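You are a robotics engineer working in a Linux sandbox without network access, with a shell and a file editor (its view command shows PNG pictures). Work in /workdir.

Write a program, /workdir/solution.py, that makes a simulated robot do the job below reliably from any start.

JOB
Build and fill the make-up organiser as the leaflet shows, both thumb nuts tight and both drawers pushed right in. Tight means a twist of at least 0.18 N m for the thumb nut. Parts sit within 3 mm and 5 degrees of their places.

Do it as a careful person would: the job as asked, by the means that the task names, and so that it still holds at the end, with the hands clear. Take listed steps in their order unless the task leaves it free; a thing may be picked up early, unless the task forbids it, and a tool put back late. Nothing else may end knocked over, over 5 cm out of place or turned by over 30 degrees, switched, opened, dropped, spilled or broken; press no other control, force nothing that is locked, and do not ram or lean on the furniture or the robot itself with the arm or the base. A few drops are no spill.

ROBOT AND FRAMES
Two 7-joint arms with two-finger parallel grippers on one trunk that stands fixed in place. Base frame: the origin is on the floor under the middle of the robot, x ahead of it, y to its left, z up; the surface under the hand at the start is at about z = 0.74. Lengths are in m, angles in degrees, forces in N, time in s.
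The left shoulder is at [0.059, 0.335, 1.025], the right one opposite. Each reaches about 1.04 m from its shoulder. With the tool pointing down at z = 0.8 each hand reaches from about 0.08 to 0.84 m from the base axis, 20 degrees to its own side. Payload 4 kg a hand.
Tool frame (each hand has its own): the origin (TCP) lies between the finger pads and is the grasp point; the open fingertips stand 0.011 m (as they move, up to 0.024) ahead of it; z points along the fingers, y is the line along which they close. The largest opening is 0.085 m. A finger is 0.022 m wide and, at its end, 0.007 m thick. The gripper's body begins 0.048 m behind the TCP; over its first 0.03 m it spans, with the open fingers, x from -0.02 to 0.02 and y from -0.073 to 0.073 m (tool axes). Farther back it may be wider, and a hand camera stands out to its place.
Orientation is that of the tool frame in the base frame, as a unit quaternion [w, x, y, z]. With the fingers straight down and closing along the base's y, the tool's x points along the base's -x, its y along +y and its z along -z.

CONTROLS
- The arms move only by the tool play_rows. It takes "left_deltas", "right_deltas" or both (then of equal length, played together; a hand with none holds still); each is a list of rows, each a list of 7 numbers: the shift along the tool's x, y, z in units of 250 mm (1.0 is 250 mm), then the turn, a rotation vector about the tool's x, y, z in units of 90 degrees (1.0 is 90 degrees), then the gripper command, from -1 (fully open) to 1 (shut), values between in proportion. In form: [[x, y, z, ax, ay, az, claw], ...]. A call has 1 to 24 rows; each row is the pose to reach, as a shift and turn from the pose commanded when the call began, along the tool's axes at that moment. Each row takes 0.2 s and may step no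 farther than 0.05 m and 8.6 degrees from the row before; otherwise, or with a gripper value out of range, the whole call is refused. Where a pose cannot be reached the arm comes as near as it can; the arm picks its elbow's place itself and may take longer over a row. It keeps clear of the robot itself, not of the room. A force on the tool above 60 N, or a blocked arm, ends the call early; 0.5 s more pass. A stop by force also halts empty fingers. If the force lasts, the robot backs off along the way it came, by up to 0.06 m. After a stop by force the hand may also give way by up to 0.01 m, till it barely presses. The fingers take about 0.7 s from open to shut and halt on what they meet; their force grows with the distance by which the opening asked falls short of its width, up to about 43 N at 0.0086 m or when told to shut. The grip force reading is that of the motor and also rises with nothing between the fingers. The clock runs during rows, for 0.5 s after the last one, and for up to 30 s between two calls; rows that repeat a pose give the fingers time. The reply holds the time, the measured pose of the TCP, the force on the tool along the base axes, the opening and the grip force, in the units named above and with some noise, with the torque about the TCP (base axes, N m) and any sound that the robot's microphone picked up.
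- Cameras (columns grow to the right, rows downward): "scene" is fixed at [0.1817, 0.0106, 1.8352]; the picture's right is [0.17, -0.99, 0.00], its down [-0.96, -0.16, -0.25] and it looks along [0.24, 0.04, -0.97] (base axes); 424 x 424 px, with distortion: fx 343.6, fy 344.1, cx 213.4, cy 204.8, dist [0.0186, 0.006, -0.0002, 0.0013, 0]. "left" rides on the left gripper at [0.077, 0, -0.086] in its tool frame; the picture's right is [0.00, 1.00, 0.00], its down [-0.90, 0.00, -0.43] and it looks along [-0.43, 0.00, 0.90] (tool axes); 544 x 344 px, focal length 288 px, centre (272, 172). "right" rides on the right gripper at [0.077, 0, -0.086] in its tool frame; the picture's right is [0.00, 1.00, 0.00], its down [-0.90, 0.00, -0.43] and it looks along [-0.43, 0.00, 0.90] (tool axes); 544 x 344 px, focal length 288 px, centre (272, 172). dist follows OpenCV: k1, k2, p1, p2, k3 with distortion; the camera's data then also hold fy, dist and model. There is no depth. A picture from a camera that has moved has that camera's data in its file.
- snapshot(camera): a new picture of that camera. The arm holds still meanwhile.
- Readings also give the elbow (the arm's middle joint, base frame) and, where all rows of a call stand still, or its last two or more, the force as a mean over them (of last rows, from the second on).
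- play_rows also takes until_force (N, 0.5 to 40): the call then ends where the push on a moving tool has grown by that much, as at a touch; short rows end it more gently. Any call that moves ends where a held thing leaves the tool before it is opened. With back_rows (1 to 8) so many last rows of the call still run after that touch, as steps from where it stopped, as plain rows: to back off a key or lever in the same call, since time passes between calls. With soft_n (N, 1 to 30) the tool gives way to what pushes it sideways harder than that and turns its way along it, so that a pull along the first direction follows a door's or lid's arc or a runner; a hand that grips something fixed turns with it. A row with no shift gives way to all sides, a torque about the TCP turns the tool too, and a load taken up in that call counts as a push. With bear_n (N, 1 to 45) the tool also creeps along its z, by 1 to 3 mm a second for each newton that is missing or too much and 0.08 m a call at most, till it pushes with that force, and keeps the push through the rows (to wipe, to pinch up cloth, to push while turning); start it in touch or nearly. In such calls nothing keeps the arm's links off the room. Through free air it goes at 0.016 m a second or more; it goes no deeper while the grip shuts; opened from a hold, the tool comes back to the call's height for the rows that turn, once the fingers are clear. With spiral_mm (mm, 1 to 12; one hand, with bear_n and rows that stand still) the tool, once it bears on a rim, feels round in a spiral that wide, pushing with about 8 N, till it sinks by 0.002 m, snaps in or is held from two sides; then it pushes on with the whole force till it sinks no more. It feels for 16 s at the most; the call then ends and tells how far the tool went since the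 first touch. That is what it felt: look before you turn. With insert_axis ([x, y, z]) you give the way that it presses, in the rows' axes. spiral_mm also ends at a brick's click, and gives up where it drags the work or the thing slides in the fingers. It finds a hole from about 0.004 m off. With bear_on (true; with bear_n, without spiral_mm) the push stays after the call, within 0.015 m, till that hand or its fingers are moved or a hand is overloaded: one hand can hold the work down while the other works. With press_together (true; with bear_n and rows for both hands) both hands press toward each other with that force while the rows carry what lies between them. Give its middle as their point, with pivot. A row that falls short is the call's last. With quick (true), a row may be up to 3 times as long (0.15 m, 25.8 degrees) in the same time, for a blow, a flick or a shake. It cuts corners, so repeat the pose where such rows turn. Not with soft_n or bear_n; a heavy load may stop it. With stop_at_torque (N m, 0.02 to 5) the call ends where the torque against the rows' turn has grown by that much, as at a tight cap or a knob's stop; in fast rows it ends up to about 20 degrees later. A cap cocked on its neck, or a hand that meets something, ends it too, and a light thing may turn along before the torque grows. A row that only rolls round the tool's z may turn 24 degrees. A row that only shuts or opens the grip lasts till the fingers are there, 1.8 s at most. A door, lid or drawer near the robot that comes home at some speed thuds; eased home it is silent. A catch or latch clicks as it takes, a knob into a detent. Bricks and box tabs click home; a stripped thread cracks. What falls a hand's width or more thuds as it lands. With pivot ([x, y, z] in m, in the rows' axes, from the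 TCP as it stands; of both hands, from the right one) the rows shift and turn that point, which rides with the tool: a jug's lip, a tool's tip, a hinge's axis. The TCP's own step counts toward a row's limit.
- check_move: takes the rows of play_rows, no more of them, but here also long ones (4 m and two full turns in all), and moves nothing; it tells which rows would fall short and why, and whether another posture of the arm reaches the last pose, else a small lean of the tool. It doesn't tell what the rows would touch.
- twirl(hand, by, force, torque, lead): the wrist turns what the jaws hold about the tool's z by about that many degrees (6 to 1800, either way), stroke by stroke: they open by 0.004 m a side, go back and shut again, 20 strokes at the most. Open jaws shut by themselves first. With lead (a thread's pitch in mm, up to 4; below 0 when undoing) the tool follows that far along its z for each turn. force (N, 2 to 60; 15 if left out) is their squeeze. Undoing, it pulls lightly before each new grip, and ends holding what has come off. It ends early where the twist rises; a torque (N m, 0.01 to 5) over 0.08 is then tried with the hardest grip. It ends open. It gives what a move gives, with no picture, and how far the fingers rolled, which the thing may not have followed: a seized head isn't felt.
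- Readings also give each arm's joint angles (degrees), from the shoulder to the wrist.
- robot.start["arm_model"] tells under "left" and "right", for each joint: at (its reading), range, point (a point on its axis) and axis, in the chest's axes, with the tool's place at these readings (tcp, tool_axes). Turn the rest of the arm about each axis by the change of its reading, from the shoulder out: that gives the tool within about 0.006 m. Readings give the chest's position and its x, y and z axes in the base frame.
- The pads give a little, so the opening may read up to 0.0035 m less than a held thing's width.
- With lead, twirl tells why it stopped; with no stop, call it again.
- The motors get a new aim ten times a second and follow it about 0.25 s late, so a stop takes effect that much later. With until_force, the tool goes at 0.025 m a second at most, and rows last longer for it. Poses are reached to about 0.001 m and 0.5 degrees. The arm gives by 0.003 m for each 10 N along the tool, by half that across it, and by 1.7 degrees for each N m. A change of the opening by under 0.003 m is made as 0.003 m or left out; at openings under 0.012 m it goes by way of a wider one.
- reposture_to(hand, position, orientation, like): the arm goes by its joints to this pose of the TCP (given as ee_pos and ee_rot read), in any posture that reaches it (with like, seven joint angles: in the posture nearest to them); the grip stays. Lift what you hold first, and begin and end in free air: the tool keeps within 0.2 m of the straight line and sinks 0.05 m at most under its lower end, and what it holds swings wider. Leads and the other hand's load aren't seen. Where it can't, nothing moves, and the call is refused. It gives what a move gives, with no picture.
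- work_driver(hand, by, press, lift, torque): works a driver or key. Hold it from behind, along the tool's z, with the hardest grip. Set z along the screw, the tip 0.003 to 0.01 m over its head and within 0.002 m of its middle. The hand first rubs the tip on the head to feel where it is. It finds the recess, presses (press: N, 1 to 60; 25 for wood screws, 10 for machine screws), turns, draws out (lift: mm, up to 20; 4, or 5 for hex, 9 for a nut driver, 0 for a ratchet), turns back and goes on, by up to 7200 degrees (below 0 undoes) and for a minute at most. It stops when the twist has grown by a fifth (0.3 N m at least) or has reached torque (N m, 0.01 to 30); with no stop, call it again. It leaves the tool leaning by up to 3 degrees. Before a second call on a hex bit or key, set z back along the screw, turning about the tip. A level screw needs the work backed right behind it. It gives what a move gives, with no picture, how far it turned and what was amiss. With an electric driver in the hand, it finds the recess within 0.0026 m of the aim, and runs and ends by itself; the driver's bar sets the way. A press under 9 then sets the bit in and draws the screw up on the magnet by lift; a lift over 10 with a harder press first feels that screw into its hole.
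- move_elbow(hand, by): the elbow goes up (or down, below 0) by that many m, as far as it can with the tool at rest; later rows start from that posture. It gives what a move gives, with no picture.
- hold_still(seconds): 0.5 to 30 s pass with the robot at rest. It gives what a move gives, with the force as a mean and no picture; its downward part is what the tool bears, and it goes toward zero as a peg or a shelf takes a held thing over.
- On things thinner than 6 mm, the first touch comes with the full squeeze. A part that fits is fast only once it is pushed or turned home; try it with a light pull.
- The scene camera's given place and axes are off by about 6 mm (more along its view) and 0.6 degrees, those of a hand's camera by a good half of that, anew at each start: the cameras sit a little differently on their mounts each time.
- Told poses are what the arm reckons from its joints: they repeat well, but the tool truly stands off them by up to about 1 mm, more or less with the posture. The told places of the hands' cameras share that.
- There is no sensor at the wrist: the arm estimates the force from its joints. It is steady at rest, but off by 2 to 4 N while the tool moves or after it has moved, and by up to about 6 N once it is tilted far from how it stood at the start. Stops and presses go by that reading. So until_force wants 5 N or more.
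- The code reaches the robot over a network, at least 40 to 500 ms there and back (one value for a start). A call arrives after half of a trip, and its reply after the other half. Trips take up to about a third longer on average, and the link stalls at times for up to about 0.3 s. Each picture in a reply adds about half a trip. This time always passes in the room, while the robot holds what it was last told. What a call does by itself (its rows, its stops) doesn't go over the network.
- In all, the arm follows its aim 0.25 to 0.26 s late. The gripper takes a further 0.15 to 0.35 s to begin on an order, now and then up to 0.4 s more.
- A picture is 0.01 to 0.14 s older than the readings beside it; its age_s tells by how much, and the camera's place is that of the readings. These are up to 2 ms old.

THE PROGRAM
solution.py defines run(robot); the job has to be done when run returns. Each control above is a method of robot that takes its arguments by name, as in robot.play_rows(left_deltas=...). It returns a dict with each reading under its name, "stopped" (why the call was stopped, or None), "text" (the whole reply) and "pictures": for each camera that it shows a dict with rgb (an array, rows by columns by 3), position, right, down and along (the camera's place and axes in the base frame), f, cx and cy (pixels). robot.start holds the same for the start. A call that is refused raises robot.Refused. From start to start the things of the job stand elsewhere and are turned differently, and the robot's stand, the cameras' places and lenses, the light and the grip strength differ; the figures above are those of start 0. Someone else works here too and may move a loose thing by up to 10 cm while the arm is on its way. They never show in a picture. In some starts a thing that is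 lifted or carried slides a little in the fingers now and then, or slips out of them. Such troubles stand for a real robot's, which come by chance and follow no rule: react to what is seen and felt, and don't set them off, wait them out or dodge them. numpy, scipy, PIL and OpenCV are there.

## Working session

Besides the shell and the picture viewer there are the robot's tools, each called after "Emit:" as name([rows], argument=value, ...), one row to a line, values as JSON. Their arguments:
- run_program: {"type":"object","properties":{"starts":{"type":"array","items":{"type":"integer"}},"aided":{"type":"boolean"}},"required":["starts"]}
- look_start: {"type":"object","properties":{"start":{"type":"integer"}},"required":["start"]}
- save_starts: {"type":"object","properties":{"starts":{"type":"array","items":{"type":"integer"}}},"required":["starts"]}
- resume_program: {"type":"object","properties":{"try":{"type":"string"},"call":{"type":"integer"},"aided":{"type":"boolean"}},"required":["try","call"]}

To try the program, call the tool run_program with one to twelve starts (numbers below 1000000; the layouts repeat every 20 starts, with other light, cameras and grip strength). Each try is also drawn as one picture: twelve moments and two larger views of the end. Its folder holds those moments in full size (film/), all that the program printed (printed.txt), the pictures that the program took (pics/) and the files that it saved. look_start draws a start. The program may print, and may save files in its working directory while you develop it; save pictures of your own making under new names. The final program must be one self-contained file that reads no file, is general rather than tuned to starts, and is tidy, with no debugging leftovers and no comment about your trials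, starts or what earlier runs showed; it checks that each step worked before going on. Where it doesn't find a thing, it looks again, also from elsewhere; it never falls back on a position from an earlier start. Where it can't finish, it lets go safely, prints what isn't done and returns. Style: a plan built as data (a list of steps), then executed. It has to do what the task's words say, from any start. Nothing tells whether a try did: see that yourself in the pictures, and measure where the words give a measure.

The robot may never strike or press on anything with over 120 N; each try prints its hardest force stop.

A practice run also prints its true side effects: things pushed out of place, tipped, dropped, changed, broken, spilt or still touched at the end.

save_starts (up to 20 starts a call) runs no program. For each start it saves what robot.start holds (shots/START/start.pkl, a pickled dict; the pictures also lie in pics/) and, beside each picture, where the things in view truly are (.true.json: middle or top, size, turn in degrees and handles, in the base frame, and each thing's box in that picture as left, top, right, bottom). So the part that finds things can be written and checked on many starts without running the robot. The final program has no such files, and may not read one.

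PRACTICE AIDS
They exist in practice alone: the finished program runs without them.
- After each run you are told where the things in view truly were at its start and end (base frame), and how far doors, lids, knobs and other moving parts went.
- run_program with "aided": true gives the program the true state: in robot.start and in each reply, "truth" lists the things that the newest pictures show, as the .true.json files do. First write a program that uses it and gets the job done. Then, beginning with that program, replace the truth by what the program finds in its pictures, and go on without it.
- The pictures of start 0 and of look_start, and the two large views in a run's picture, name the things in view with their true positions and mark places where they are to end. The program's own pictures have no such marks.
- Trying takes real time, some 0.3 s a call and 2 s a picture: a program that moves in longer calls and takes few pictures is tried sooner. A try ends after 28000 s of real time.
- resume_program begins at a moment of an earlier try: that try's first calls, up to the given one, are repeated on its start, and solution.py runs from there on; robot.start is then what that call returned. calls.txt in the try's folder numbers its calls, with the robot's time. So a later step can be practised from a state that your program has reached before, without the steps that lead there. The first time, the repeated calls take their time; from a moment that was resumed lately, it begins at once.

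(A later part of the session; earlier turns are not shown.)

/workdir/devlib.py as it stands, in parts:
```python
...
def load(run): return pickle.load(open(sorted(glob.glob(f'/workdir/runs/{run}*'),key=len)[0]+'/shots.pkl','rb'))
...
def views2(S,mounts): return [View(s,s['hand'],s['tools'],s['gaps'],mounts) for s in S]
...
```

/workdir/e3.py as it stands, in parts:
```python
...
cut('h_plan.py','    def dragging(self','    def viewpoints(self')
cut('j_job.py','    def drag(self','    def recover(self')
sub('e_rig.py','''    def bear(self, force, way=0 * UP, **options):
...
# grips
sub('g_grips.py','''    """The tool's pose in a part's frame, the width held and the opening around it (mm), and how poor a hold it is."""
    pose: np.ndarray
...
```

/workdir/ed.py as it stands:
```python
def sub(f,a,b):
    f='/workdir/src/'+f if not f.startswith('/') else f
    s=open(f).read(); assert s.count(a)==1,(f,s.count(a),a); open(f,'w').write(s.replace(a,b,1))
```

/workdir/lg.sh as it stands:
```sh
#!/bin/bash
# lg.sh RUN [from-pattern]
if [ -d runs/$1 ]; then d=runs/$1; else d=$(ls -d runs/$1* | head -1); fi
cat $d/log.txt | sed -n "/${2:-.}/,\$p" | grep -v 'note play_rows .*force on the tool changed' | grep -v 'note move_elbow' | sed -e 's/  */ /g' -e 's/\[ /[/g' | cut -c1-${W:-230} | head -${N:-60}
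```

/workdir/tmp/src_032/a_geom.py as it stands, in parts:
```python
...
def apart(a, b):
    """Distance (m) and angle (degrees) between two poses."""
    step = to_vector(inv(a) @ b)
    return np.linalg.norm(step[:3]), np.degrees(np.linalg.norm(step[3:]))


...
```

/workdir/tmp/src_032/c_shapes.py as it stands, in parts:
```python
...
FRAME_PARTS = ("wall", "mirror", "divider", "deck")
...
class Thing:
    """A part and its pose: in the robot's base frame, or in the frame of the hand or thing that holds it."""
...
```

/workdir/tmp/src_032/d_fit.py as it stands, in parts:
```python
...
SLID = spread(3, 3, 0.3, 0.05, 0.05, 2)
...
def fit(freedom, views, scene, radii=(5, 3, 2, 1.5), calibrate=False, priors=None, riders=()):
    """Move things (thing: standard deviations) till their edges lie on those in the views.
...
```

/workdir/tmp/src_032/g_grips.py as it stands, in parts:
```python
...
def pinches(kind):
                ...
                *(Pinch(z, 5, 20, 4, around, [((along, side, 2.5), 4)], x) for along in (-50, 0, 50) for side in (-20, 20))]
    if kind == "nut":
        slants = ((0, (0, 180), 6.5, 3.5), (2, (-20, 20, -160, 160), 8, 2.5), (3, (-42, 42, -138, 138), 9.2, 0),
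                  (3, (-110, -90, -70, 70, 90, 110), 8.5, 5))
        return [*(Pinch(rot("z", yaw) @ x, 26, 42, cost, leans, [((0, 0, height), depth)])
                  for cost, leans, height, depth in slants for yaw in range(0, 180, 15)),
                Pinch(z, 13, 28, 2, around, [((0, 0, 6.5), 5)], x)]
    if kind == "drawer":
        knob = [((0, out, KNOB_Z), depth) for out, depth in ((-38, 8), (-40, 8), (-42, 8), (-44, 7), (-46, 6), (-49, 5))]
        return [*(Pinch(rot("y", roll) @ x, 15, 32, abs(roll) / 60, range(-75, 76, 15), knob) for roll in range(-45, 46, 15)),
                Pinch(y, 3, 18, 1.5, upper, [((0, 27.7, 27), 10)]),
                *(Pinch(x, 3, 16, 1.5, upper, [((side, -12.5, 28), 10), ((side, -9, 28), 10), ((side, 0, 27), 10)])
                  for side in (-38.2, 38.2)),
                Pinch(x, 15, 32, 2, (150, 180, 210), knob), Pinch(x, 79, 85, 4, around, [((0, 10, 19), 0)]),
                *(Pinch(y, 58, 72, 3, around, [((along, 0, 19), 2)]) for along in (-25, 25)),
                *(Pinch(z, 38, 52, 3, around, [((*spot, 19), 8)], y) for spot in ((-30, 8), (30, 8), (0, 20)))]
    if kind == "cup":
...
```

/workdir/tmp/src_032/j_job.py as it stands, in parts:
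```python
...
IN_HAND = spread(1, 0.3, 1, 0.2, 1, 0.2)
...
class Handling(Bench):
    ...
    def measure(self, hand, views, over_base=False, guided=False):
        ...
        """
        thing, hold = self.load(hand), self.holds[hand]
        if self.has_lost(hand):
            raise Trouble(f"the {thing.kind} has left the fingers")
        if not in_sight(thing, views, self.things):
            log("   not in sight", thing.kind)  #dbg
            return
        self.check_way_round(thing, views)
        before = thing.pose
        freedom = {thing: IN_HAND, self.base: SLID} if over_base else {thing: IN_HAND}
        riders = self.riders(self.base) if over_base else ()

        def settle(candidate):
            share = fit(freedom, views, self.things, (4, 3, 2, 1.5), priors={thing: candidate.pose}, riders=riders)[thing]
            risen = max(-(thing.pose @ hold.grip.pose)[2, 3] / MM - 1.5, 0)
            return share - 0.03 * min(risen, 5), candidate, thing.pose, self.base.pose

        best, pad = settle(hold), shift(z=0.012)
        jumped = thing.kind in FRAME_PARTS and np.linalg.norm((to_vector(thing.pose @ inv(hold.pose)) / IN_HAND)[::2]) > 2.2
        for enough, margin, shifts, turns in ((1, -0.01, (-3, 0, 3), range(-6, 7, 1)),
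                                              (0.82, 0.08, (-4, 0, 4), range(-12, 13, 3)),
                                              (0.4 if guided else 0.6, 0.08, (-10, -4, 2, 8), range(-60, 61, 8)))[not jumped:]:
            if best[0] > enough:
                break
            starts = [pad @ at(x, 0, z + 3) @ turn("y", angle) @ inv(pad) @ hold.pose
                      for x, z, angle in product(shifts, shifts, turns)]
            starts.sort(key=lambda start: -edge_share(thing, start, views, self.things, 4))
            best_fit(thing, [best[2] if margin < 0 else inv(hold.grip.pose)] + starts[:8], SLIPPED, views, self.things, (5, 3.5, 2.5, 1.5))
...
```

```bash
cd /workdir && N=75 W=170 ./lg.sh 032_start86 'checkpoint thumb nut 2'
```

```text
410| == checkpoint thumb nut 2 clock 967.1 real 674
414| refit nut 0.94 [0.12 -0.53 0.01 0. -0. 0. ]
418| refit nut 0.93 [0.22 0.08 0.02 0. -0. -0. ]
419| grasp right nut err [0.38 0.38 0.1 -0. -0.01 0.12] gap 0.025 26 [0. 0. 26.83 46.59 -173.87 -0. ]
423| measure nut 1 0.95 held [0.82 0.11 0.51 -0.01 -0.71 0. ] 0.025
423| == checkpoint held thumb nut 2 clock 989.4 real 683
430| base 0.89 [-0.11 0.11 -1.28 0.14 0.1 -0.14]
430| slide? 0.77 0.96 [2.68 -0. -3.51 0.03 -1.07 0. ]
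430| measure nut 2 0.96 held [1.81 0.08 -0.64 0.01 -1.47 0. ] 0.025
431| advance [0. 0. 30.] [0.33 0.31 29.83 -0.16 -0.04 -0.21] [0.6, -0.9, -2.0]
434| base 0.88 [0.17 0.09 0.14 0.03 -0. 0.02]
434| measure nut 2 0.95 held [2.04 0.08 -0.86 0. -1.79 0. ] 0.025
435| advance [0. 0. 16.] [-0.27 -0.08 15.68 -0.09 -0.15 -0.22] [0.3, 0.0, -1.1]
438| base 0.89 [0.05 -0.12 0.15 -0.02 -0.01 0.02]
438| no slide 0.79 0.82 [-0.55 0.01 0.32 0.01 0.99 -0. ]
438| measure nut 2 0.79 held [-0.99 0.06 3.22 -0.02 -0.75 -0. ] 0.025
439| advance [0. 0. 5.] stopped [0.16 -0.3 8.41 0.04 0.21 -0.14] [0.3, -1.3, 0.9]
440| == checkpoint let go thumb nut 2 clock 1021.5 real 703
444| note twirl right None ['fingers rolled: 720.0', 'strokes: 6']
446| base 0.88 [-0.26 -0.18 0.19 0.02 0. 0.01]
446| inspect thumb nut 2 0.3 0.34 [0.81 -0.75 9.76 -0.71 0.64 0. ]
449| base 0.9 [0.33 0.14 -0.44 0.03 -0.02 -0.09]
449| inspect thumb nut 2 0.2 0.25 [-1.76 -0.21 4.23 -0.07 -0.59 -0. ]
453| base 0.92 [-0.09 0.23 -0.05 0.02 0.02 -0.13]
453| inspect thumb nut 2 0.19 0.21 [0.38 0.69 1.13 0.06 0.48 0. ]
456| base 0.89 [1.35 -0.24 1.69 0. -0.14 0.2 ]
456| inspect thumb nut 2 0.26 0.45 [0.37 -0.15 13.3 0.1 1.69 0. ]
456| doubt nut gold
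456| !! trouble the thumb nut 2 doesn't sit in its place
456| == checkpoint trouble clock 1104.3 real 740
467| below 0.74 [-2.65 -3.2 -55.24 0.29 -0.83 -0.01]
467| located False 0.34 0.82 [715.53 -63.24 752.22 62.64 -78.75 -78.75]
474| below 0.77 [-0.32 0.05 -0.21 -0.01 -0.18 -0. ]
474| located False 0.42 0.96 [699.25 -59.11 752.22 74.94 59.63 59.63]
474| way up nut 2 [7.5 2.6]
474| examined True [699.37 -59.04 752.55 74.82 59.09 59.45]
474| refind nut [699.37 -59.04 752.55 74.82 59.09 59.45] moved [-36.48 1.05 -51. 82.97 -40.23 -39.9 ]
478| drag nut right [699.89 -76.51 786.58 -119.96 -83.99 -49.69] [100. 0. 0.]
482| dragged [808.25 -47.43 764.75 -119.4 -83.98 -49.82] [-2.9, -2.2, 9.7]
482| doubt nut gold
483| short right [-5.13 2.54 3.05 -0.32 -0.29 0.21] [5.7, 70.5, -1.6, 45.8, -50.5, 53.1, 91.8]
495| below 0.34 [5.48 2.51 1.09 -0. -0.89 -0.01]
495| located False 0.53 0.87 [730.18 -52.34 739.99 0. 0. -80.24]
502| below 0.84 [0.57 1.23 -1.37 -0. 0. 0. ]
502| way up nut 2 [4.8 8.8]
502| examined True [731.5 -51.67 753.64 -115.69 -137.3 -1.58]
502| refind nut [731.5 -51.67 753.64 -115.69 -137.3 -1.58] moved [14.62 0.91 29.55 88.72 19.07 -17.27]
504| drag nut right [728.58 -68.27 777.61 -110.64 -92.83 -45.83] [87. -50. 0.]
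508| dragged [819.38 -103.07 773.45 -109.94 -92.76 -46.85] [0.7, -1.7, 11.7]
508| doubt nut gold
509| short right [-10.19 -1.49 7.3 0.17 -0.81 0.48] [1.0, 79.3, 2.0, 24.1, -48.6, 73.5, 92.5]
521| below 0.1 [1.99 -3.1 0.06 0. 0. -0.02]
521| located False 0.55 0.8 [814.77 -84.75 739.99 0. -0. -86.49]
527| below 0.85 [0.91 1.97 -1.95 0. 0. 0. ]
527| way up nut 2 [5.1 8.5]
527| examined True [816.99 -84.84 753.14 -122.3 -130.04 -1.5 ]
527| refind nut [816.99 -84.84 753.14 -122.3 -130.04 -1.5 ] moved [-47.19 78.62 0.34 0.65 0.73 6.26]
531| way up nut 1 [2.9 1.5]
531| refit nut 0.76 [0.46 -0.07 0.02 0. -0. -0.07]
535| way up nut 1 [3. 1.1]
535| refit nut 0.79 [0.17 -0.04 0. 0. -0. -0.06]
536| grasp right nut err [0.1 -0.63 0.06 -0. 0.02 0.14] gap 0.0256 26 [-0.54 -2.03 -15.32 -13.08 17.05 74.19]
540| way up nut 1 [2.2 1.4]
540| measure nut 1 0.89 held [0.23 -0.16 0.14 0.02 -0.48 0.01] 0.0256
544| way up nut 1 [2.3 1.7]
544| measure nut 1 0.85 held [0.35 -0.01 0.37 -0.02 -0.64 -0.01] 0.0256
549| way up nut 1 [2.7 -0.6]
549| refit nut 0.89 [-0.26 -2.8 -0.88 0. -0.16 0. ]
553| way up nut 1 [2.6 0.7]
553| refit nut 0.94 [-0.3 0.62 0.31 -0.64 0.34 -0. ]
554| grasp left nut err [0.37 0.27 0.49 0.62 0.18 0.18] gap 0.0256 26 [0. 0. 26.83 23.49 178.46 0. ]
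560| way up nut 1 [4.2 2.9]
560| measure nut 1 0.98 held [0.34 -0.06 0.47 0.02 -0.91 0. ] 0.0256
560| == checkpoint held thumb nut 2 clock 1377.5 real 901
568| base 0.9 [-2.72 -0.38 -2.45 -0.16 0.07 0.12]
```

```bash
cd /workdir && for f in runs/02[6-9]_start*/log.txt runs/03*_start*/log.txt; do grep -B3 "checkpoint let go thumb nut" $f | grep -E "advance|spiral" | tail -n +1 | sed -e 's/  */ /g' | awk -v f=$f '{print}' ; done > tmp/nuts.txt; python - <<'E'
import re
zs=[];sp=[]
for l in open('/workdir/tmp/nuts.txt'):
    g=re.findall(r'\[([^\]]*)\]',l)
    if 'advance' in l: zs.append((float(g[1].split()[2]),'stopped' in l))
    else: sp.append(float(g[0].split()[2]))
print(sorted(round(z,1) for z,s in zs if s)); print(sorted(round(z,1) for z,s in zs if not s)); print(sorted(sp))
E
python mv2.py 032_start86:433:nut:5:14 032_start86:434:nut:4:14 032_start86:437:nut:5:14 032_start86:438:nut:4:14 032_start86:437b:nut:5:14 032_start86:438b:nut:4:14  032_start86:446:raw
```

```text
[4.9, 5.2, 5.2, 5.3, 5.5, 5.5, 5.5, 5.5, 5.7, 5.7, 5.7, 5.8, 5.8, 5.8, 5.9, 5.9, 5.9, 5.9, 6.0, 6.0, 6.0, 6.0, 6.0, 6.0, 6.1, 6.1, 6.1, 6.2, 6.2, 6.2, 6.2, 6.2, 6.2, 6.2, 6.2, 6.3, 6.3, 6.3, 6.3, 6.4, 6.4, 6.4, 6.4, 6.4, 6.5, 6.5, 6.5, 6.5, 6.5, 6.5, 6.6, 6.6, 6.6, 6.6, 6.6, 6.7, 6.7, 6.8, 6.8, 6.8, 6.8, 6.8, 7.0, 7.1, 7.2, 7.3, 7.5, 7.6, 7.9, 8.4, 9.8, 10.0, 10.0, 10.1, 10.2, 10.4, 10.4, 10.8, 10.9, 10.9, 11.0, 11.1, 11.1, 11.4, 11.5, 11.7, 12.5, 12.7]
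[5.5, 5.7, 5.8, 5.9, 6.0, 6.0, 6.1, 6.1, 6.1, 6.1, 6.2, 6.2, 6.2, 6.2, 6.3, 6.5, 6.5, 6.5, 6.7, 6.8, 6.8, 7.1, 7.2]
[2.69, 3.69, 3.91, 4.53, 4.55, 4.65, 4.73, 4.86, 4.92, 5.16, 5.24, 5.3, 5.32, 5.51, 5.55, 5.56, 5.77, 5.99, 6.36, 6.89]
```

View /workdir/tmp/m.png

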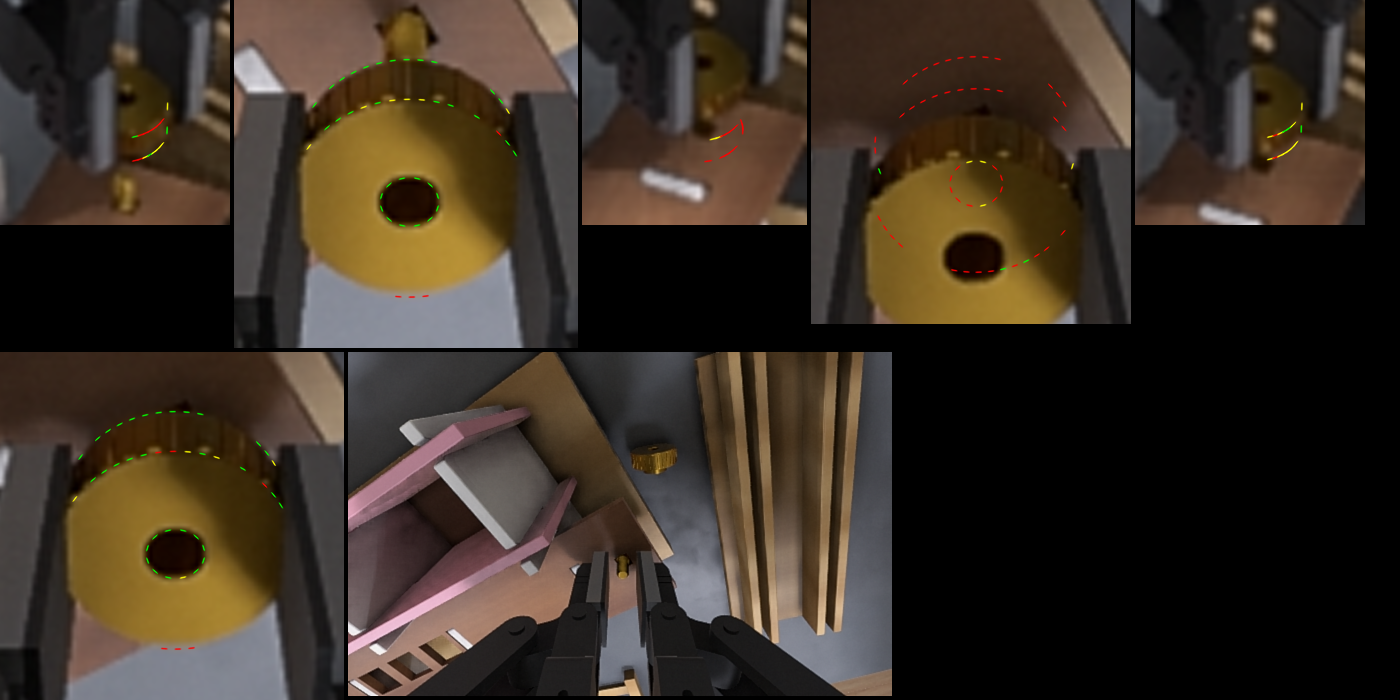

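```bash
cd /workdir && cat > t85.py <<'E'
from devlib import *
import re
def log(*a): pass
def world(s):
    th=[Thing(k,p,c) for k,c,p,h in s['things']]
    for t,(k,c,p,h) in zip(th,s['things']): t.holder=th[h] if isinstance(h,int) else h
    return th
tot=0
for run in sys.argv[1:]:
    S=load(run); by={s['call']:s for s in S}; prev=None
    for l in open(f'runs/{run}/log.txt'):
        m=re.match(r'(\d+)\|\s+measure (\w+) (\d) ([\d.]+) held \[([^\]]*)\]',l)
        if 'grasp' in l: prev=None
        if not m: continue
        c,kind,n,share=int(m[1]),m[2],int(m[3]),float(m[4]); held=np.array(m[5].split(),float); tot+=1
        if prev is not None and (np.linalg.norm((held-prev)[:3])>2 or abs(held[4]-prev[4])>3) and c in by:
            ss=[by[k] for k in range(c-n+1,c+1) if k in by]; th=world(ss[0]); V=views2(ss,ss[0]['mounts']); t=next(t for t in th if t.holder==ss[-1]['hand']); base=th[0]
            riders=[r for r in th if r.holder is base and r.kind in FRAME_PARTS]
            over=n==2
            if over: fit({base:SLID},V,th,(4,3,2,1.5),riders=riders)
            fr={t:IN_HAND/5,**({base:SLID} if over else {})}
            still=fit(fr,V,th,(4,3,2,1.5),riders=riders if over else ())[t]
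            print(run[:3]+run[9:],c,kind,n,'jump',np.round((held-prev)[[0,2,4]],1),'share %.2f still %.2f'%(share,still),'<<<' if still>share+.04 else '',flush=True)
        prev=held
print(tot)
E
R=($(ls -d runs/03[12]_start* | xargs -n1 basename)); (OMP_NUM_THREADS=1 python t85.py ${R[@]:0:12} > tmp/o1.txt 2>&1 &) ; OMP_NUM_THREADS=1 python t85.py ${R[@]:12:12} > tmp/o2.txt 2>&1; sleep 8; cat tmp/o1.txt tmp/o2.txt | wc -l; cat tmp/o1.txt tmp/o2.txt | grep -E "<<<|^[0-9]+$"; cat tmp/o1.txt tmp/o2.txt | awk '{print $3}' | sort | uniq -c
```

```text
89
03179 632 drawer 2 jump [ 1.1 -2.8 -1.6] share 0.67 still 0.75 <<<
03181 410 nut 2 jump [ 1.3 -1.6 -0.4] share 0.79 still 0.84 <<<
768
03285 407 nut 2 jump [ 1.4 -1.9 -0.1] share 0.94 still 0.98 <<<
03286 438 nut 2 jump [-3.   4.1  1. ] share 0.79 still 0.94 <<<
03287 450 drawer 2 jump [ 1.3 -2.1 -0.2] share 0.80 still 0.84 <<<
03291 494 drawer 2 jump [ 0.4 -3.5 -0.9] share 0.71 still 0.82 <<<
03295 348 deck 2 jump [ 3.1 -3.9 -0.1] share 0.67 still 0.90 <<<
800
      2 
      4 cup
     15 deck
      4 divider
     19 drawer
     11 lipstick
     10 mirror
      8 nut
     16 wall
```

```bash
cd /workdir && cat > /tmp/e.py <<'E'
from ed import sub
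sub('j_job.py','''        before = thing.pose
        freedom = {thing: IN_HAND, self.base: SLID} if over_base else {thing: IN_HAND}
        riders = self.riders(self.base) if over_base else ()

        def settle(candidate):
            share = fit(freedom, views, self.things, (4, 3, 2, 1.5), priors={thing: candidate.pose}, riders=riders)[thing]
''','''        before, riders = thing.pose, self.riders(self.base) if over_base else ()

        def settle(candidate, play=IN_HAND):
            freedom = {thing: play, self.base: SLID} if over_base else {thing: play}
            share = fit(freedom, views, self.things, (4, 3, 2, 1.5), priors={thing: candidate.pose}, riders=riders)[thing]
''')
sub('j_job.py','''        for enough, margin, shifts, turns in ((1, -0.01,''','''        if apart(before, thing.pose)[0] > 0.0015:
            thing.pose = before
            still = settle(hold._replace(pose=before), IN_HAND / 5)
            if still[0] > best[0] + 0.04:
                log("   still", round(best[0], 2), round(still[0], 2))  #dbg
                best, jumped = still, False
        for enough, margin, shifts, turns in ((1, -0.01,''')
E
PYTHONPATH=/workdir python /tmp/e.py; grep -n "def apart" -A6 src/a_geom.py; grep -E "^(419|42[0-4]) " runs/032_start99/calls.log | cut -c1-220;  grep -E "^(57[1-6]) " runs/032_start95/calls.log | cut -c1-220; grep "grasp.*drawer" runs/032_start9[59]/log.txt runs/031_start79/log.txt | cut -c1-220; python mv2.py 032_start99:421:all:1 032_start95:573:all:1 032_start99:421 032_start95:573 2>&1 | tail -1
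```

```text
72:def apart(a, b):
73-    """Distance (m) and angle (degrees) between two poses."""
74-    step = to_vector(inv(a) @ b)
75-    return np.linalg.norm(step[:3]), np.degrees(np.linalg.norm(step[3:]))
76-
77-
78-def unit(vector):
419 1188.5 play_rows left {'left_deltas': 10} p[471.5, 501.8, 825.6] F[-0.2, 1.4, 0.5] M[-0.16, -0.04, 0.14] g0.032/0.0 q[-17, 35, 8, 104, -7, 42, 27]  
420 1189.8 hold_still None {'seconds': 0.5}  
422 1191.7 play_rows left {'left_deltas': 1, 'until_force': 20} p[472.1, 502.5, 820.2] F[0.0, 0.3, 0.1] M[-0.05, 0.18, 0.08] g0.032/0.0 q[-18, 35, 8, 104, -7, 41, 28]  
423 1193.6 play_rows left {'left_deltas': 9, 'until_force': 8} p[472.1, 503.0, 801.2] F[-1.1, 0.0, 0.6] M[-0.12, 0.09, 0.13] g0.032/0.1 q[-18, 37, 7, 105, -7, 38, 28] stopped in row 6 (left hand): the force on the tool c
424 1195.2 play_rows left {'left_deltas': 2, 'until_force': 20} p[471.2, 501.3, 819.9] F[0.1, -0.5, -1.8] M[0.11, 0.04, 0.04] g0.0324/0.1 q[-17, 35, 8, 105, -7, 40, 27]  
571 1346.5 play_rows left {'left_deltas': 13} p[498.5, 291.4, 826.2] F[0.8, 0.0, 0.6] M[-0.12, 0.0, -0.06] g0.0324/0.2 q[14, 34, 14, 106, -11, 42, 18]  
572 1347.6 hold_still None {'seconds': 0.5}  
574 1348.8 play_rows left {'left_deltas': 1, 'until_force': 20} p[499.1, 290.9, 820.1] F[0.7, 0.2, 1.0] M[-0.17, -0.02, -0.01] g0.0324/0.0 q[14, 35, 14, 106, -12, 41, 18]  
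575 1350.5 play_rows left {'left_deltas': 9, 'until_force': 8} p[500.3, 291.0, 801.3] F[-0.3, -0.4, 2.1] M[0.02, -0.18, 0.07] g0.0324/0.0 q[14, 37, 13, 106, -12, 38, 18] stopped in row 6 (left hand): the force on the too
576 1351.8 play_rows left {'left_deltas': 2, 'until_force': 20} p[498.3, 291.1, 819.9] F[1.5, -0.6, -0.7] M[0.06, 0.18, -0.08] g0.0324/0.1 q[14, 35, 13, 106, -12, 41, 19]  
runs/032_start95/log.txt:506|    grasp left drawer err [-0.72  1.86  1.19 -0.03  0.16  0.37] gap 0.0149 15 [  0.   -42.    36.27 127.28 127.28   0.  ]
runs/032_start95/log.txt:530|    grasp right drawer err [-0.11 -0.35  0.36 -0.06  0.25 -0.22] gap 0.0027 3 [ -38.2   -10.04   41.93  122.05 -122.05   10.68]
runs/032_start95/log.txt:608|    grasp left drawer err [-0.15  0.26  0.46 -0.22 -0.02  0.26] gap 0.0144 15 [ -4.21 -42.    35.72 119.27 119.27  15.7 ]
runs/032_start95/log.txt:630|    grasp left drawer err [0.16 0.72 0.05 0.18 0.07 0.06] gap 0.0027 3 [  38.2   -10.04   41.93  122.05 -122.05   10.68]
runs/032_start99/log.txt:456|    grasp left drawer err [-0.15 -0.32  0.17 -0.01  0.09  0.07] gap 0.0144 15 [ -4.21 -42.    35.72 119.27 119.27  15.7 ]
runs/032_start99/log.txt:504|    grasp left drawer err [ 0.28  0.17  0.98 -0.02  0.15  0.28] gap 0.0148 15 [  0.   -42.    36.27 127.28 127.28   0.  ]
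runs/031_start79/log.txt:617|    grasp left drawer err [-0.05 -0.56 -0.15 -0.14  0.29 -0.2 ] gap 0.0144 15 [ -4.21 -42.    35.72 119.27 119.27  15.7 ]
runs/031_start79/log.txt:666|    grasp left drawer err [ 0.82  0.48  0.39  0.12 -0.38 -0.31] gap 0.0144 15 [   4.21  -42.     35.72 -119.27 -119.27   15.7 ]
```

View /workdir/tmp/m.png

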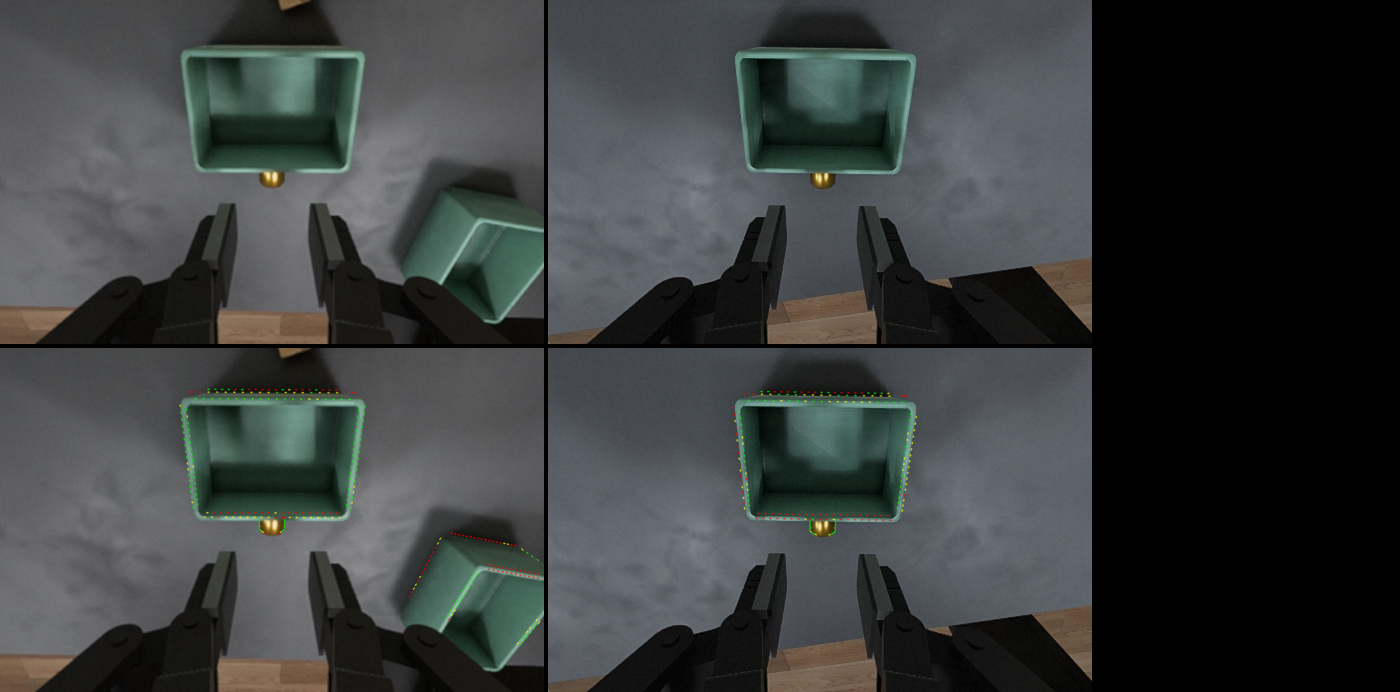

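```bash
cd /workdir && cat > /tmp/e.py <<'E'
from ed import sub
sub('g_grips.py','((-38, 8), (-40, 8), (-42, 8), (-44, 7), (-46, 6), (-49, 5))','((-38, 8), (-40, 8), (-43, 8), (-44.5, 7), (-46, 6), (-49, 5))')
E
PYTHONPATH=/workdir python /tmp/e.py; cat src/a_geom.py src/c_shapes.py
```

```text
from collections import Counter
from contextlib import suppress
from functools import lru_cache
from itertools import product
from typing import NamedTuple, Sequence

import cv2
import numpy as np
from scipy.spatial.transform import Rotation

MM = 0.001
HANDS = ("left", "right")
TABLE = 0.74
UP = np.array([0.0, 0.0, 1.0])


# ---------------------------------------------------------------- geometry

def rot(axis, degrees):
    return Rotation.from_euler(axis, degrees, degrees=True).as_matrix()


def frame(position=(0, 0, 0), rotation=None):
    pose = np.eye(4)
    pose[:3, 3] = position
    if rotation is not None:
        pose[:3, :3] = rotation
    return pose


def shift(x=0.0, y=0.0, z=0.0):
    return frame((x, y, z))


def at(x, y, z):
    """A shift given in mm."""
    return shift(x * MM, y * MM, z * MM)


def turn(axis, degrees):
    return frame(rotation=rot(axis, degrees))


def flat(x, y, z, yaw):
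    return frame((x, y, z), rot("z", yaw))


def inv(pose):
    return np.linalg.inv(pose)


def apply(pose, points):
    return np.asarray(points) @ pose[:3, :3].T + pose[:3, 3]


def from_vector(vector):
    return frame(vector[:3], cv2.Rodrigues(np.array(vector[3:], float))[0])


def to_vector(pose):
    return np.r_[pose[:3, 3], Rotation.from_matrix(pose[:3, :3]).as_rotvec()]


def yaw_of(pose):
    return np.degrees(np.arctan2(pose[1, 0], pose[0, 0]))


def wrap(degrees, period=360.0):
    return (degrees + period / 2) % period - period / 2


def apart(a, b):
    """Distance (m) and angle (degrees) between two poses."""
    step = to_vector(inv(a) @ b)
    return np.linalg.norm(step[:3]), np.degrees(np.linalg.norm(step[3:]))


def unit(vector):
    return vector / (np.linalg.norm(vector, axis=-1, keepdims=True) + 1e-12)


def moved(poses, vectors):
    """Poses shifted along the base's axes."""
    poses = np.array(poses)
    poses[..., :3, 3] += vectors
    return poses


def between(start, end, pace=0.04):
    """Poses along the straight way to `end`, no farther apart than `pace` m and 7.5 degrees."""
    distance, angle = apart(start, end)
    count = max(1, int(np.ceil(max(distance / pace, angle / 7.5))))
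    step = to_vector(inv(start) @ end)
    return np.array([start @ from_vector(step * row / count) for row in range(1, count + 1)])


# ---------------------------------------------------------------- the parts (sizes in mm)

OUTLINE = 1000


class Shape:
    """A part as boxes that it fills, and as points on the edges that show in pictures.

    A line or ring on a rim also names the way in which the face beside it looks: seen from behind that, it is an
    outline. Marks are rings on a face, which don't show from behind.
    """

    def __init__(self, boxes, lines=(), rings=(), rods=(), marks=()):
        self.boxes = np.array(boxes, float).reshape(-1, 3, 2) * MM
        self.low, self.high = self.boxes[:, :, 0].min(0), self.boxes[:, :, 1].max(0)
        self.bounds = np.stack([self.low, self.high], 1)[None]
        self.corners = np.array(list(product(*self.bounds[0])))
        self.middle, self.radius = (self.low + self.high) / 2, np.linalg.norm(self.high - self.low) / 2
        self.rods = list(rods)
        self.lines = list(lines)  #dbg
        points, tangents, groups = [np.zeros((0, 3))], [np.zeros((0, 3))], [np.zeros(0, int)]
        self.faces = np.zeros((OUTLINE, 3))
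        for start, end, *face in lines:
            self.faces[len(groups)] = face or 0
            start, end = np.array(start, float), np.array(end, float)
            length = np.linalg.norm(end - start)
            count = int(np.clip(length / 2, 2, 12 + length / 8))
            along = np.linspace(1.4, length - 1.4, count) / length
            points.append(start + along[:, None] * (end - start))
            tangents.append(np.tile((end - start) / length, (count, 1)))
            groups.append(np.full(count, len(groups)))
        self.first_mark = 100 + 8 * (len(groups) + len(rings))
        for centre, axis, radius, *face in [*rings, *marks]:
            first, second = np.eye(3)[(axis + 1) % 3], np.eye(3)[(axis + 2) % 3]
            count = 4 * int(np.clip(radius, 3, 20))
            angle = (np.arange(count)[:, None] + 0.5) * 2 * np.pi / count
            points.append(centre + radius * (np.cos(angle) * first + np.sin(angle) * second))
            tangents.append(np.cos(angle) * second - np.sin(angle) * first)
            groups.append(100 + 8 * len(groups) + np.arange(count) * 4 // count)
            self.faces[groups[-1]] = face or 0
        self.points = np.vstack(points) * MM
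        self.tangents = np.vstack(tangents)
        self.groups = np.concatenate(groups)

    def edges(self, eye):
        """Edge points, their directions and the edge that each is on, with the rods' outlines from `eye`.

        A rod that only rounds off a corner names the quarter in which it shows.
        """
        outline = ((eye - self.points) * self.faces[self.groups]).sum(1) < 0
        shown = ~outline | (self.groups < self.first_mark)
        points, tangents, groups = [self.points[shown]], [self.tangents[shown]], [(self.groups + OUTLINE * outline)[shown]]
        for index, (start, end, radius, *quarter) in enumerate(self.rods):
            start, end = np.array(start) * MM, np.array(end) * MM
            axis = unit(end - start)
            toward = (eye - start) - (eye - start) @ axis * axis
            lean = radius * MM / max(np.linalg.norm(toward), 1e-6)
            if lean > 0.4:
                continue
            spine = start + np.linspace(0.12, 0.88, 8)[:, None] * (end - start)
            for side in (-1, 1):
                out = lean * unit(toward) + side * np.sqrt(1 - lean ** 2) * np.cross(axis, unit(toward))
                if quarter and (out * quarter < 0).any():
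                    continue
                points.append(spine + radius * MM * out)
                tangents.append(np.tile(axis, (8, 1)))
                groups.append(np.full(8, 2 * OUTLINE + 4 * index + side))
        return np.vstack(points), np.vstack(tangents), np.concatenate(groups)

    def surface(self, pitch=0.006):
        """Points all over the part's boxes."""
        clouds = []
        for box in self.boxes:
            axes = [np.linspace(low, high, max(2, int(np.ceil((high - low) / pitch)) + 1)) for low, high in box]
            cloud = np.stack(np.meshgrid(*axes), -1).reshape(-1, 3)
            clouds.append(cloud[((cloud == box[:, 0]) | (cloud == box[:, 1])).any(1)])
        return np.vstack(clouds)


def span(middle, width):
    return middle - width / 2, middle + width / 2


def loop(corners):
    return list(zip(corners, corners[1:] + corners[:1]))


def level_loop(x, y, width, depth, z, inset=0.0):
    """The four sides of a level rectangle, less `inset` at each rounded corner."""
    (x0, x1), (y0, y1) = span(x, width), span(y, depth)
    return ([((x0 + inset, side, z), (x1 - inset, side, z)) for side in (y0, y1)]
            + [((side, y0 + inset, z), (side, y1 - inset, z)) for side in (x0, x1)])


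def sheet(outline, axis, thickness):
    """The edges of a sheet that stands across `axis`, cut to an outline of (along, z) corners."""
    def place(corner, across):
        return (across, *corner) if axis == 0 else (corner[0], across, corner[1])
    faces = [[place(corner, side * thickness / 2) for corner in outline] for side in (-1, 1)]
    return loop(faces[0]) + loop(faces[1]) + list(zip(*faces))


def round_boxes(centre, axis, radius, extent, angles=(20, 45, 70)):
    """Boxes that fill most of a cylinder."""
    boxes = []
    for angle in np.radians(angles):
        box = [extent] * 3
        box[(axis + 1) % 3] = span(centre[(axis + 1) % 3], 2 * radius * np.cos(angle))
        box[(axis + 2) % 3] = span(centre[(axis + 2) % 3], 2 * radius * np.sin(angle))
        boxes.append(box)
    return boxes


SHEET = 5.0
WALL_X = (-129.0, -43.0, 43.0, 129.0)
TAB_Y = (-35.0, 30.0)
TAB_DEPTH = 7.0
DECK_Y = -31.0
DECK_Z = 40.0
DIVIDER_Y, MIRROR_Y = 8.0, 52.0
WALL_TOP = 75.0
STUD_X, STUD_TOP = 152.0, 57.0
WELL_X = (-27.0, 0.0, 27.0)
BASE_TOP = 16.0
SLOT = (5.5, 20.5)
WELL, WELL_DEPTH = 19.4, 8.0
DRAWER = (79.0, 58.0, 38.0)
KNOB_Z, KNOB_LENGTH = 20.0, 15.0
CUP = (78.0, 36.0, 98.0)
CORNER = 5.0
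LIPSTICK = (18.0, 18.0, 82.0)
NUT_RADIUS, NUT_HEIGHT = 13.0, 13.0


def base_shape():
    lines = level_loop(0, 0, 340, 140, 0)
    for x in WALL_X:
        for y in TAB_Y:
            lines += level_loop(x, y, *SLOT, 0)
    for x in WELL_X:
        lines += level_loop(x, DECK_Y, WELL, WELL, 0)
    boxes, rods = [[(-170, 170), (-70, 70), (-8, 0)]], []
    for x in (-STUD_X, STUD_X):
        boxes += round_boxes((x, DECK_Y, 0), 2, 8, (0, DECK_Z)) + [[span(x, 4), span(DECK_Y, 4), (DECK_Z, STUD_TOP)]]
        rods += [((x, DECK_Y, 4), (x, DECK_Y, DECK_Z), 7.8), ((x, DECK_Y, 46), (x, DECK_Y, STUD_TOP - 1), 2.9)]
    return Shape(boxes, lines, rods=rods)


def wall_shape():
    front, step, rear, low, top, notch = -60, -2, 62, DECK_Z, WALL_TOP, WALL_TOP / 2
    outline = [(front, 0)]
    for y in TAB_Y:
        outline += [(y - 10, 0), (y - 10, -TAB_DEPTH), (y + 10, -TAB_DEPTH), (y + 10, 0)]
    outline += [(rear, 0), (rear, top)]
    for y in (MIRROR_Y, DIVIDER_Y):
        outline += [(y + 2.85, top), (y + 2.85, notch), (y - 2.85, notch), (y - 2.85, top)]
    outline += [(step, top), (step, low), (DECK_Y + 10, low), (DECK_Y + 10, low + 4.6),
                (DECK_Y - 10, low + 4.6), (DECK_Y - 10, low), (front, low)]
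    pieces = [((front, rear), (0, notch)), ((front, step), (notch, low)), (span(DECK_Y, 20), (low, low + 4.6)),
              ((step, DIVIDER_Y - 3), (notch, top)), ((DIVIDER_Y + 3, MIRROR_Y - 3), (notch, top)),
              ((MIRROR_Y + 3, rear), (notch, top))] + [(span(y, 20), (-TAB_DEPTH, 0)) for y in TAB_Y]
    return Shape([[span(0, SHEET), y, z] for y, z in pieces], sheet(outline, 0, SHEET))


def panel_shape(disc):
    top, notch = WALL_TOP, WALL_TOP / 2
    outline, cuts = [(-142, top), (-142, 0)], [-142]
    for x in WALL_X:
        outline += [(x - 3, 0), (x - 3, notch), (x + 3, notch), (x + 3, 0)]
        cuts += [x - 3, x + 3]
    outline += [(142, 0), (142, top)]
    cuts += [142]
    across = span(0, SHEET)
    boxes = [[(-142, 142), across, (notch, top)]] + [[x, across, (0, notch)] for x in zip(cuts[::2], cuts[1::2])]
    lines = [(start, end, 0, start[1] + end[1], 0) for start, end in sheet(outline, 1, SHEET)]
    if not disc:
        return Shape(boxes, lines)
    boxes += round_boxes((0, 0, 123), 1, 55, across, range(12, 79, 11))
    rims, glass = [((0, y, 123), 1, 55.0, 0, y, 0) for y in across], ((0, -3.8, 126), 1, 49.85, 0, -1, 0)
    return Shape(boxes, lines, rims, marks=[glass])


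def deck_shape():
    lines = level_loop(0, 0, 336, 57, SHEET)
    for x in WALL_X:
        lines += level_loop(x, 0, *SLOT, SHEET)
    for x in WELL_X:
        lines += level_loop(x, 0, WELL, WELL, SHEET)
    for x in (-STUD_X, STUD_X):
        lines += level_loop(x, 0, 6.6, 6.6, SHEET)
    return Shape([[(-168, 168), (-28.5, 28.5), (0, SHEET)]], lines)


def tub_shape(size, side, knob):
    width, depth, height = size
    lines = [(start, end, *sign * unit(np.add(start, end) * (1, 1, 0))) for sign, less, inset in ((1, 0, 4), (-1, 2 * side, 3))
             for start, end in level_loop(0, 0, width - less, depth - less, height - 0.6, inset)]
    lines += level_loop(0, 0, width, depth, 0.6, 4)
    boxes = [[span(0, width - 3), span(0, depth - 3), (0, side)]]
    for sign in (-1, 1):
        boxes += [[span(sign * (width - side) / 2, side), span(0, depth - 2 * CORNER), (0, height)],
                  [span(0, width - 2 * CORNER), span(sign * (depth - side) / 2, side), (0, height)]]
    rods, rings = [], []
    for x, y in product((-1, 1), (-1, 1)):
        boxes.append([span(x * (width / 2 - 3.6), 4), span(y * (depth / 2 - 3.6), 4), (0, height)])
        axis = (x * (width / 2 - CORNER), y * (depth / 2 - CORNER))
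        rods.append(((*axis, 0), (*axis, height), CORNER, (x, y, 0)))
    if knob:
        ends = (-depth / 2 - KNOB_LENGTH, -depth / 2)
        boxes += round_boxes((0, 0, KNOB_Z), 1, 7, ends)
        rods.append(((0, ends[0], KNOB_Z), (0, ends[1], KNOB_Z), 7.3))
        rings.append(((0, ends[0], KNOB_Z), 1, 7.3))
    return Shape(boxes, lines, rings, rods)


def lipstick_shape():
    width, _, height = LIPSTICK
    sides = span(0, width - 0.3)
    lines = [line for z in (height - 0.25, 0.25) for line in level_loop(0, 0, width - 0.5, width - 0.5, z, 1)]
    lines += [((x, y, 0), (x, y, height)) for x, y in product(sides, sides)]
    return Shape([[span(0, width - 0.6), span(0, width - 0.6), (0, height)]], lines)


def nut_shape():
    """A knurled disc with a collar below it."""
    rings = [((0, 0, z), 2, radius) for z, radius in ((NUT_HEIGHT, NUT_RADIUS), (NUT_HEIGHT, 3.2), (4, NUT_RADIUS), (0, 7), (0, 3.6))]
    return Shape(round_boxes((0, 0, 0), 2, NUT_RADIUS, (4, NUT_HEIGHT)) + round_boxes((0, 0, 0), 2, 7, (0, 4)), rings=rings)


def rack_shape(axis, size, slots):
    """A plate with a pair of rails for each sheet that stands across `axis`."""
    boxes = [[span(0, size[0]), span(0, size[1]), (0, 8)]]
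    for place in slots:
        for side in (-1, 1):
            boxes.append([span(0, size[0]), span(0, size[1]), (8, 25)])
            boxes[-1][axis] = span(place + side * 6, 5)
    return Shape(boxes)


def leaflet_shape():
    """The board, with the prop behind it in steps."""
    boxes = [[(-211, 211), (y, y + 43), (0.53 * y, 325 - 1.34 * y)] for y in (0, 43, 86, 129)]
    corners = [(-210, 0, 320), (-210, 0, 0), (210, 0, 0), (210, 0, 320)]
    return Shape(boxes, list(zip(corners, corners[1:])))


def fingertip(gap):
    """How far (m) the fingertips stand ahead of the TCP at this opening."""
    return 0.0243 - 0.05715 + np.sqrt(0.05715 ** 2 - (gap / 2 - 0.0057) ** 2)


@lru_cache(None)
def gripper_shape(millimetres, camera=True):
    """The hand at this opening; without the camera's housing, as that camera sees it."""
    half, tip = millimetres / 2, fingertip(millimetres * MM) / MM
    boxes = [[(-20, 20), (-40, 40), (-80, -48)], [(-40, 40), (-45, 45), (-310, -78)], [(-57, -30), (-17, 17), (-119, -81)],
             [(30, 84), (-44, 44), (-167, -136)]] + [[(36, 100), (-14, 14), (-126, -81)]] * camera
    for side in (-1, 1):
        for x, y, z in (((-11, 11), (half, half + 7.5), (tip - 38, tip)),
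                        ((-8, 8), (half + 7, half + 14), (tip - 38, tip - 7)),
                        ((-14, 14), (half + 1, half + 25), (tip - 60, tip - 37)),
                        ((-20, 20), (max(half - 16, 3), half + 16), (-75, tip - 40)),
                        ((-14, 14), (half + 20, half / 2 + 53), (-80, tip - 47))):
            boxes.append([x, sorted((side * y[0], side * y[1])), z])
    return Shape(boxes)


RACKED_WALLS, RACKED_PANELS = (-63.0, -21.0, 21.0, 63.0), (22.0, -22.0)
SHAPES = {"base": base_shape(), "wall": wall_shape(), "mirror": panel_shape(True), "divider": panel_shape(False),
          "deck": deck_shape(), "nut": nut_shape(), "drawer": tub_shape(DRAWER, 2.5, True),
          "cup": tub_shape(CUP, 2.5, False), "lipstick": lipstick_shape(), "leaflet": leaflet_shape(),
          "wall rack": rack_shape(0, (168, 112), RACKED_WALLS), "panel rack": rack_shape(1, (202, 82), RACKED_PANELS),
          "deck rest": Shape([[(-86, 86), (-7, 7), (0, 8)]] + [[span(x, 13), (-23, 23), (0, 11)] for x in (-86, 86)]),
          "unknown": Shape([[(150, 1100), (-900, 900), (0, 300)]])}
TUBS = {"drawer": DRAWER, "cup": CUP}
REVERSIBLE = ("nut", "mirror", *TUBS)
FRAME_PARTS = ("wall", "mirror", "divider", "deck")
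STANDERS = ("nut", "drawer", "cup", "lipstick")
PARTS = FRAME_PARTS + STANDERS
COLOUR_OF = {"base": "pine", "wall": "white", "mirror": "pink", "divider": "pink", "deck": "cherry", "nut": "gold",
             "drawer": "green", "cup": "purple", "leaflet": "white", "wall rack": "oak", "panel rack": "oak"}


class Thing:
    """A part and its pose: in the robot's base frame, or in the frame of the hand or thing that holds it."""

    def __init__(self, kind, pose, colour=None, holder=None):
        self.kind, self.pose, self.holder = kind, pose, holder
        self.colour = colour or COLOUR_OF.get(kind)
        self.shape = SHAPES[kind]

    def placed(self, tools=None):
        if self.holder is None:
            return self.pose
        return (tools[self.holder] if self.holder in HANDS else self.holder.placed(tools)) @ self.pose

    def pivot(self):
        """The frame, in the holder's axes, in which the pose may be off: at the TCP, else at the thing."""
        return np.eye(4) if self.holder in HANDS else shift(*self.pose[:3, 3])
```

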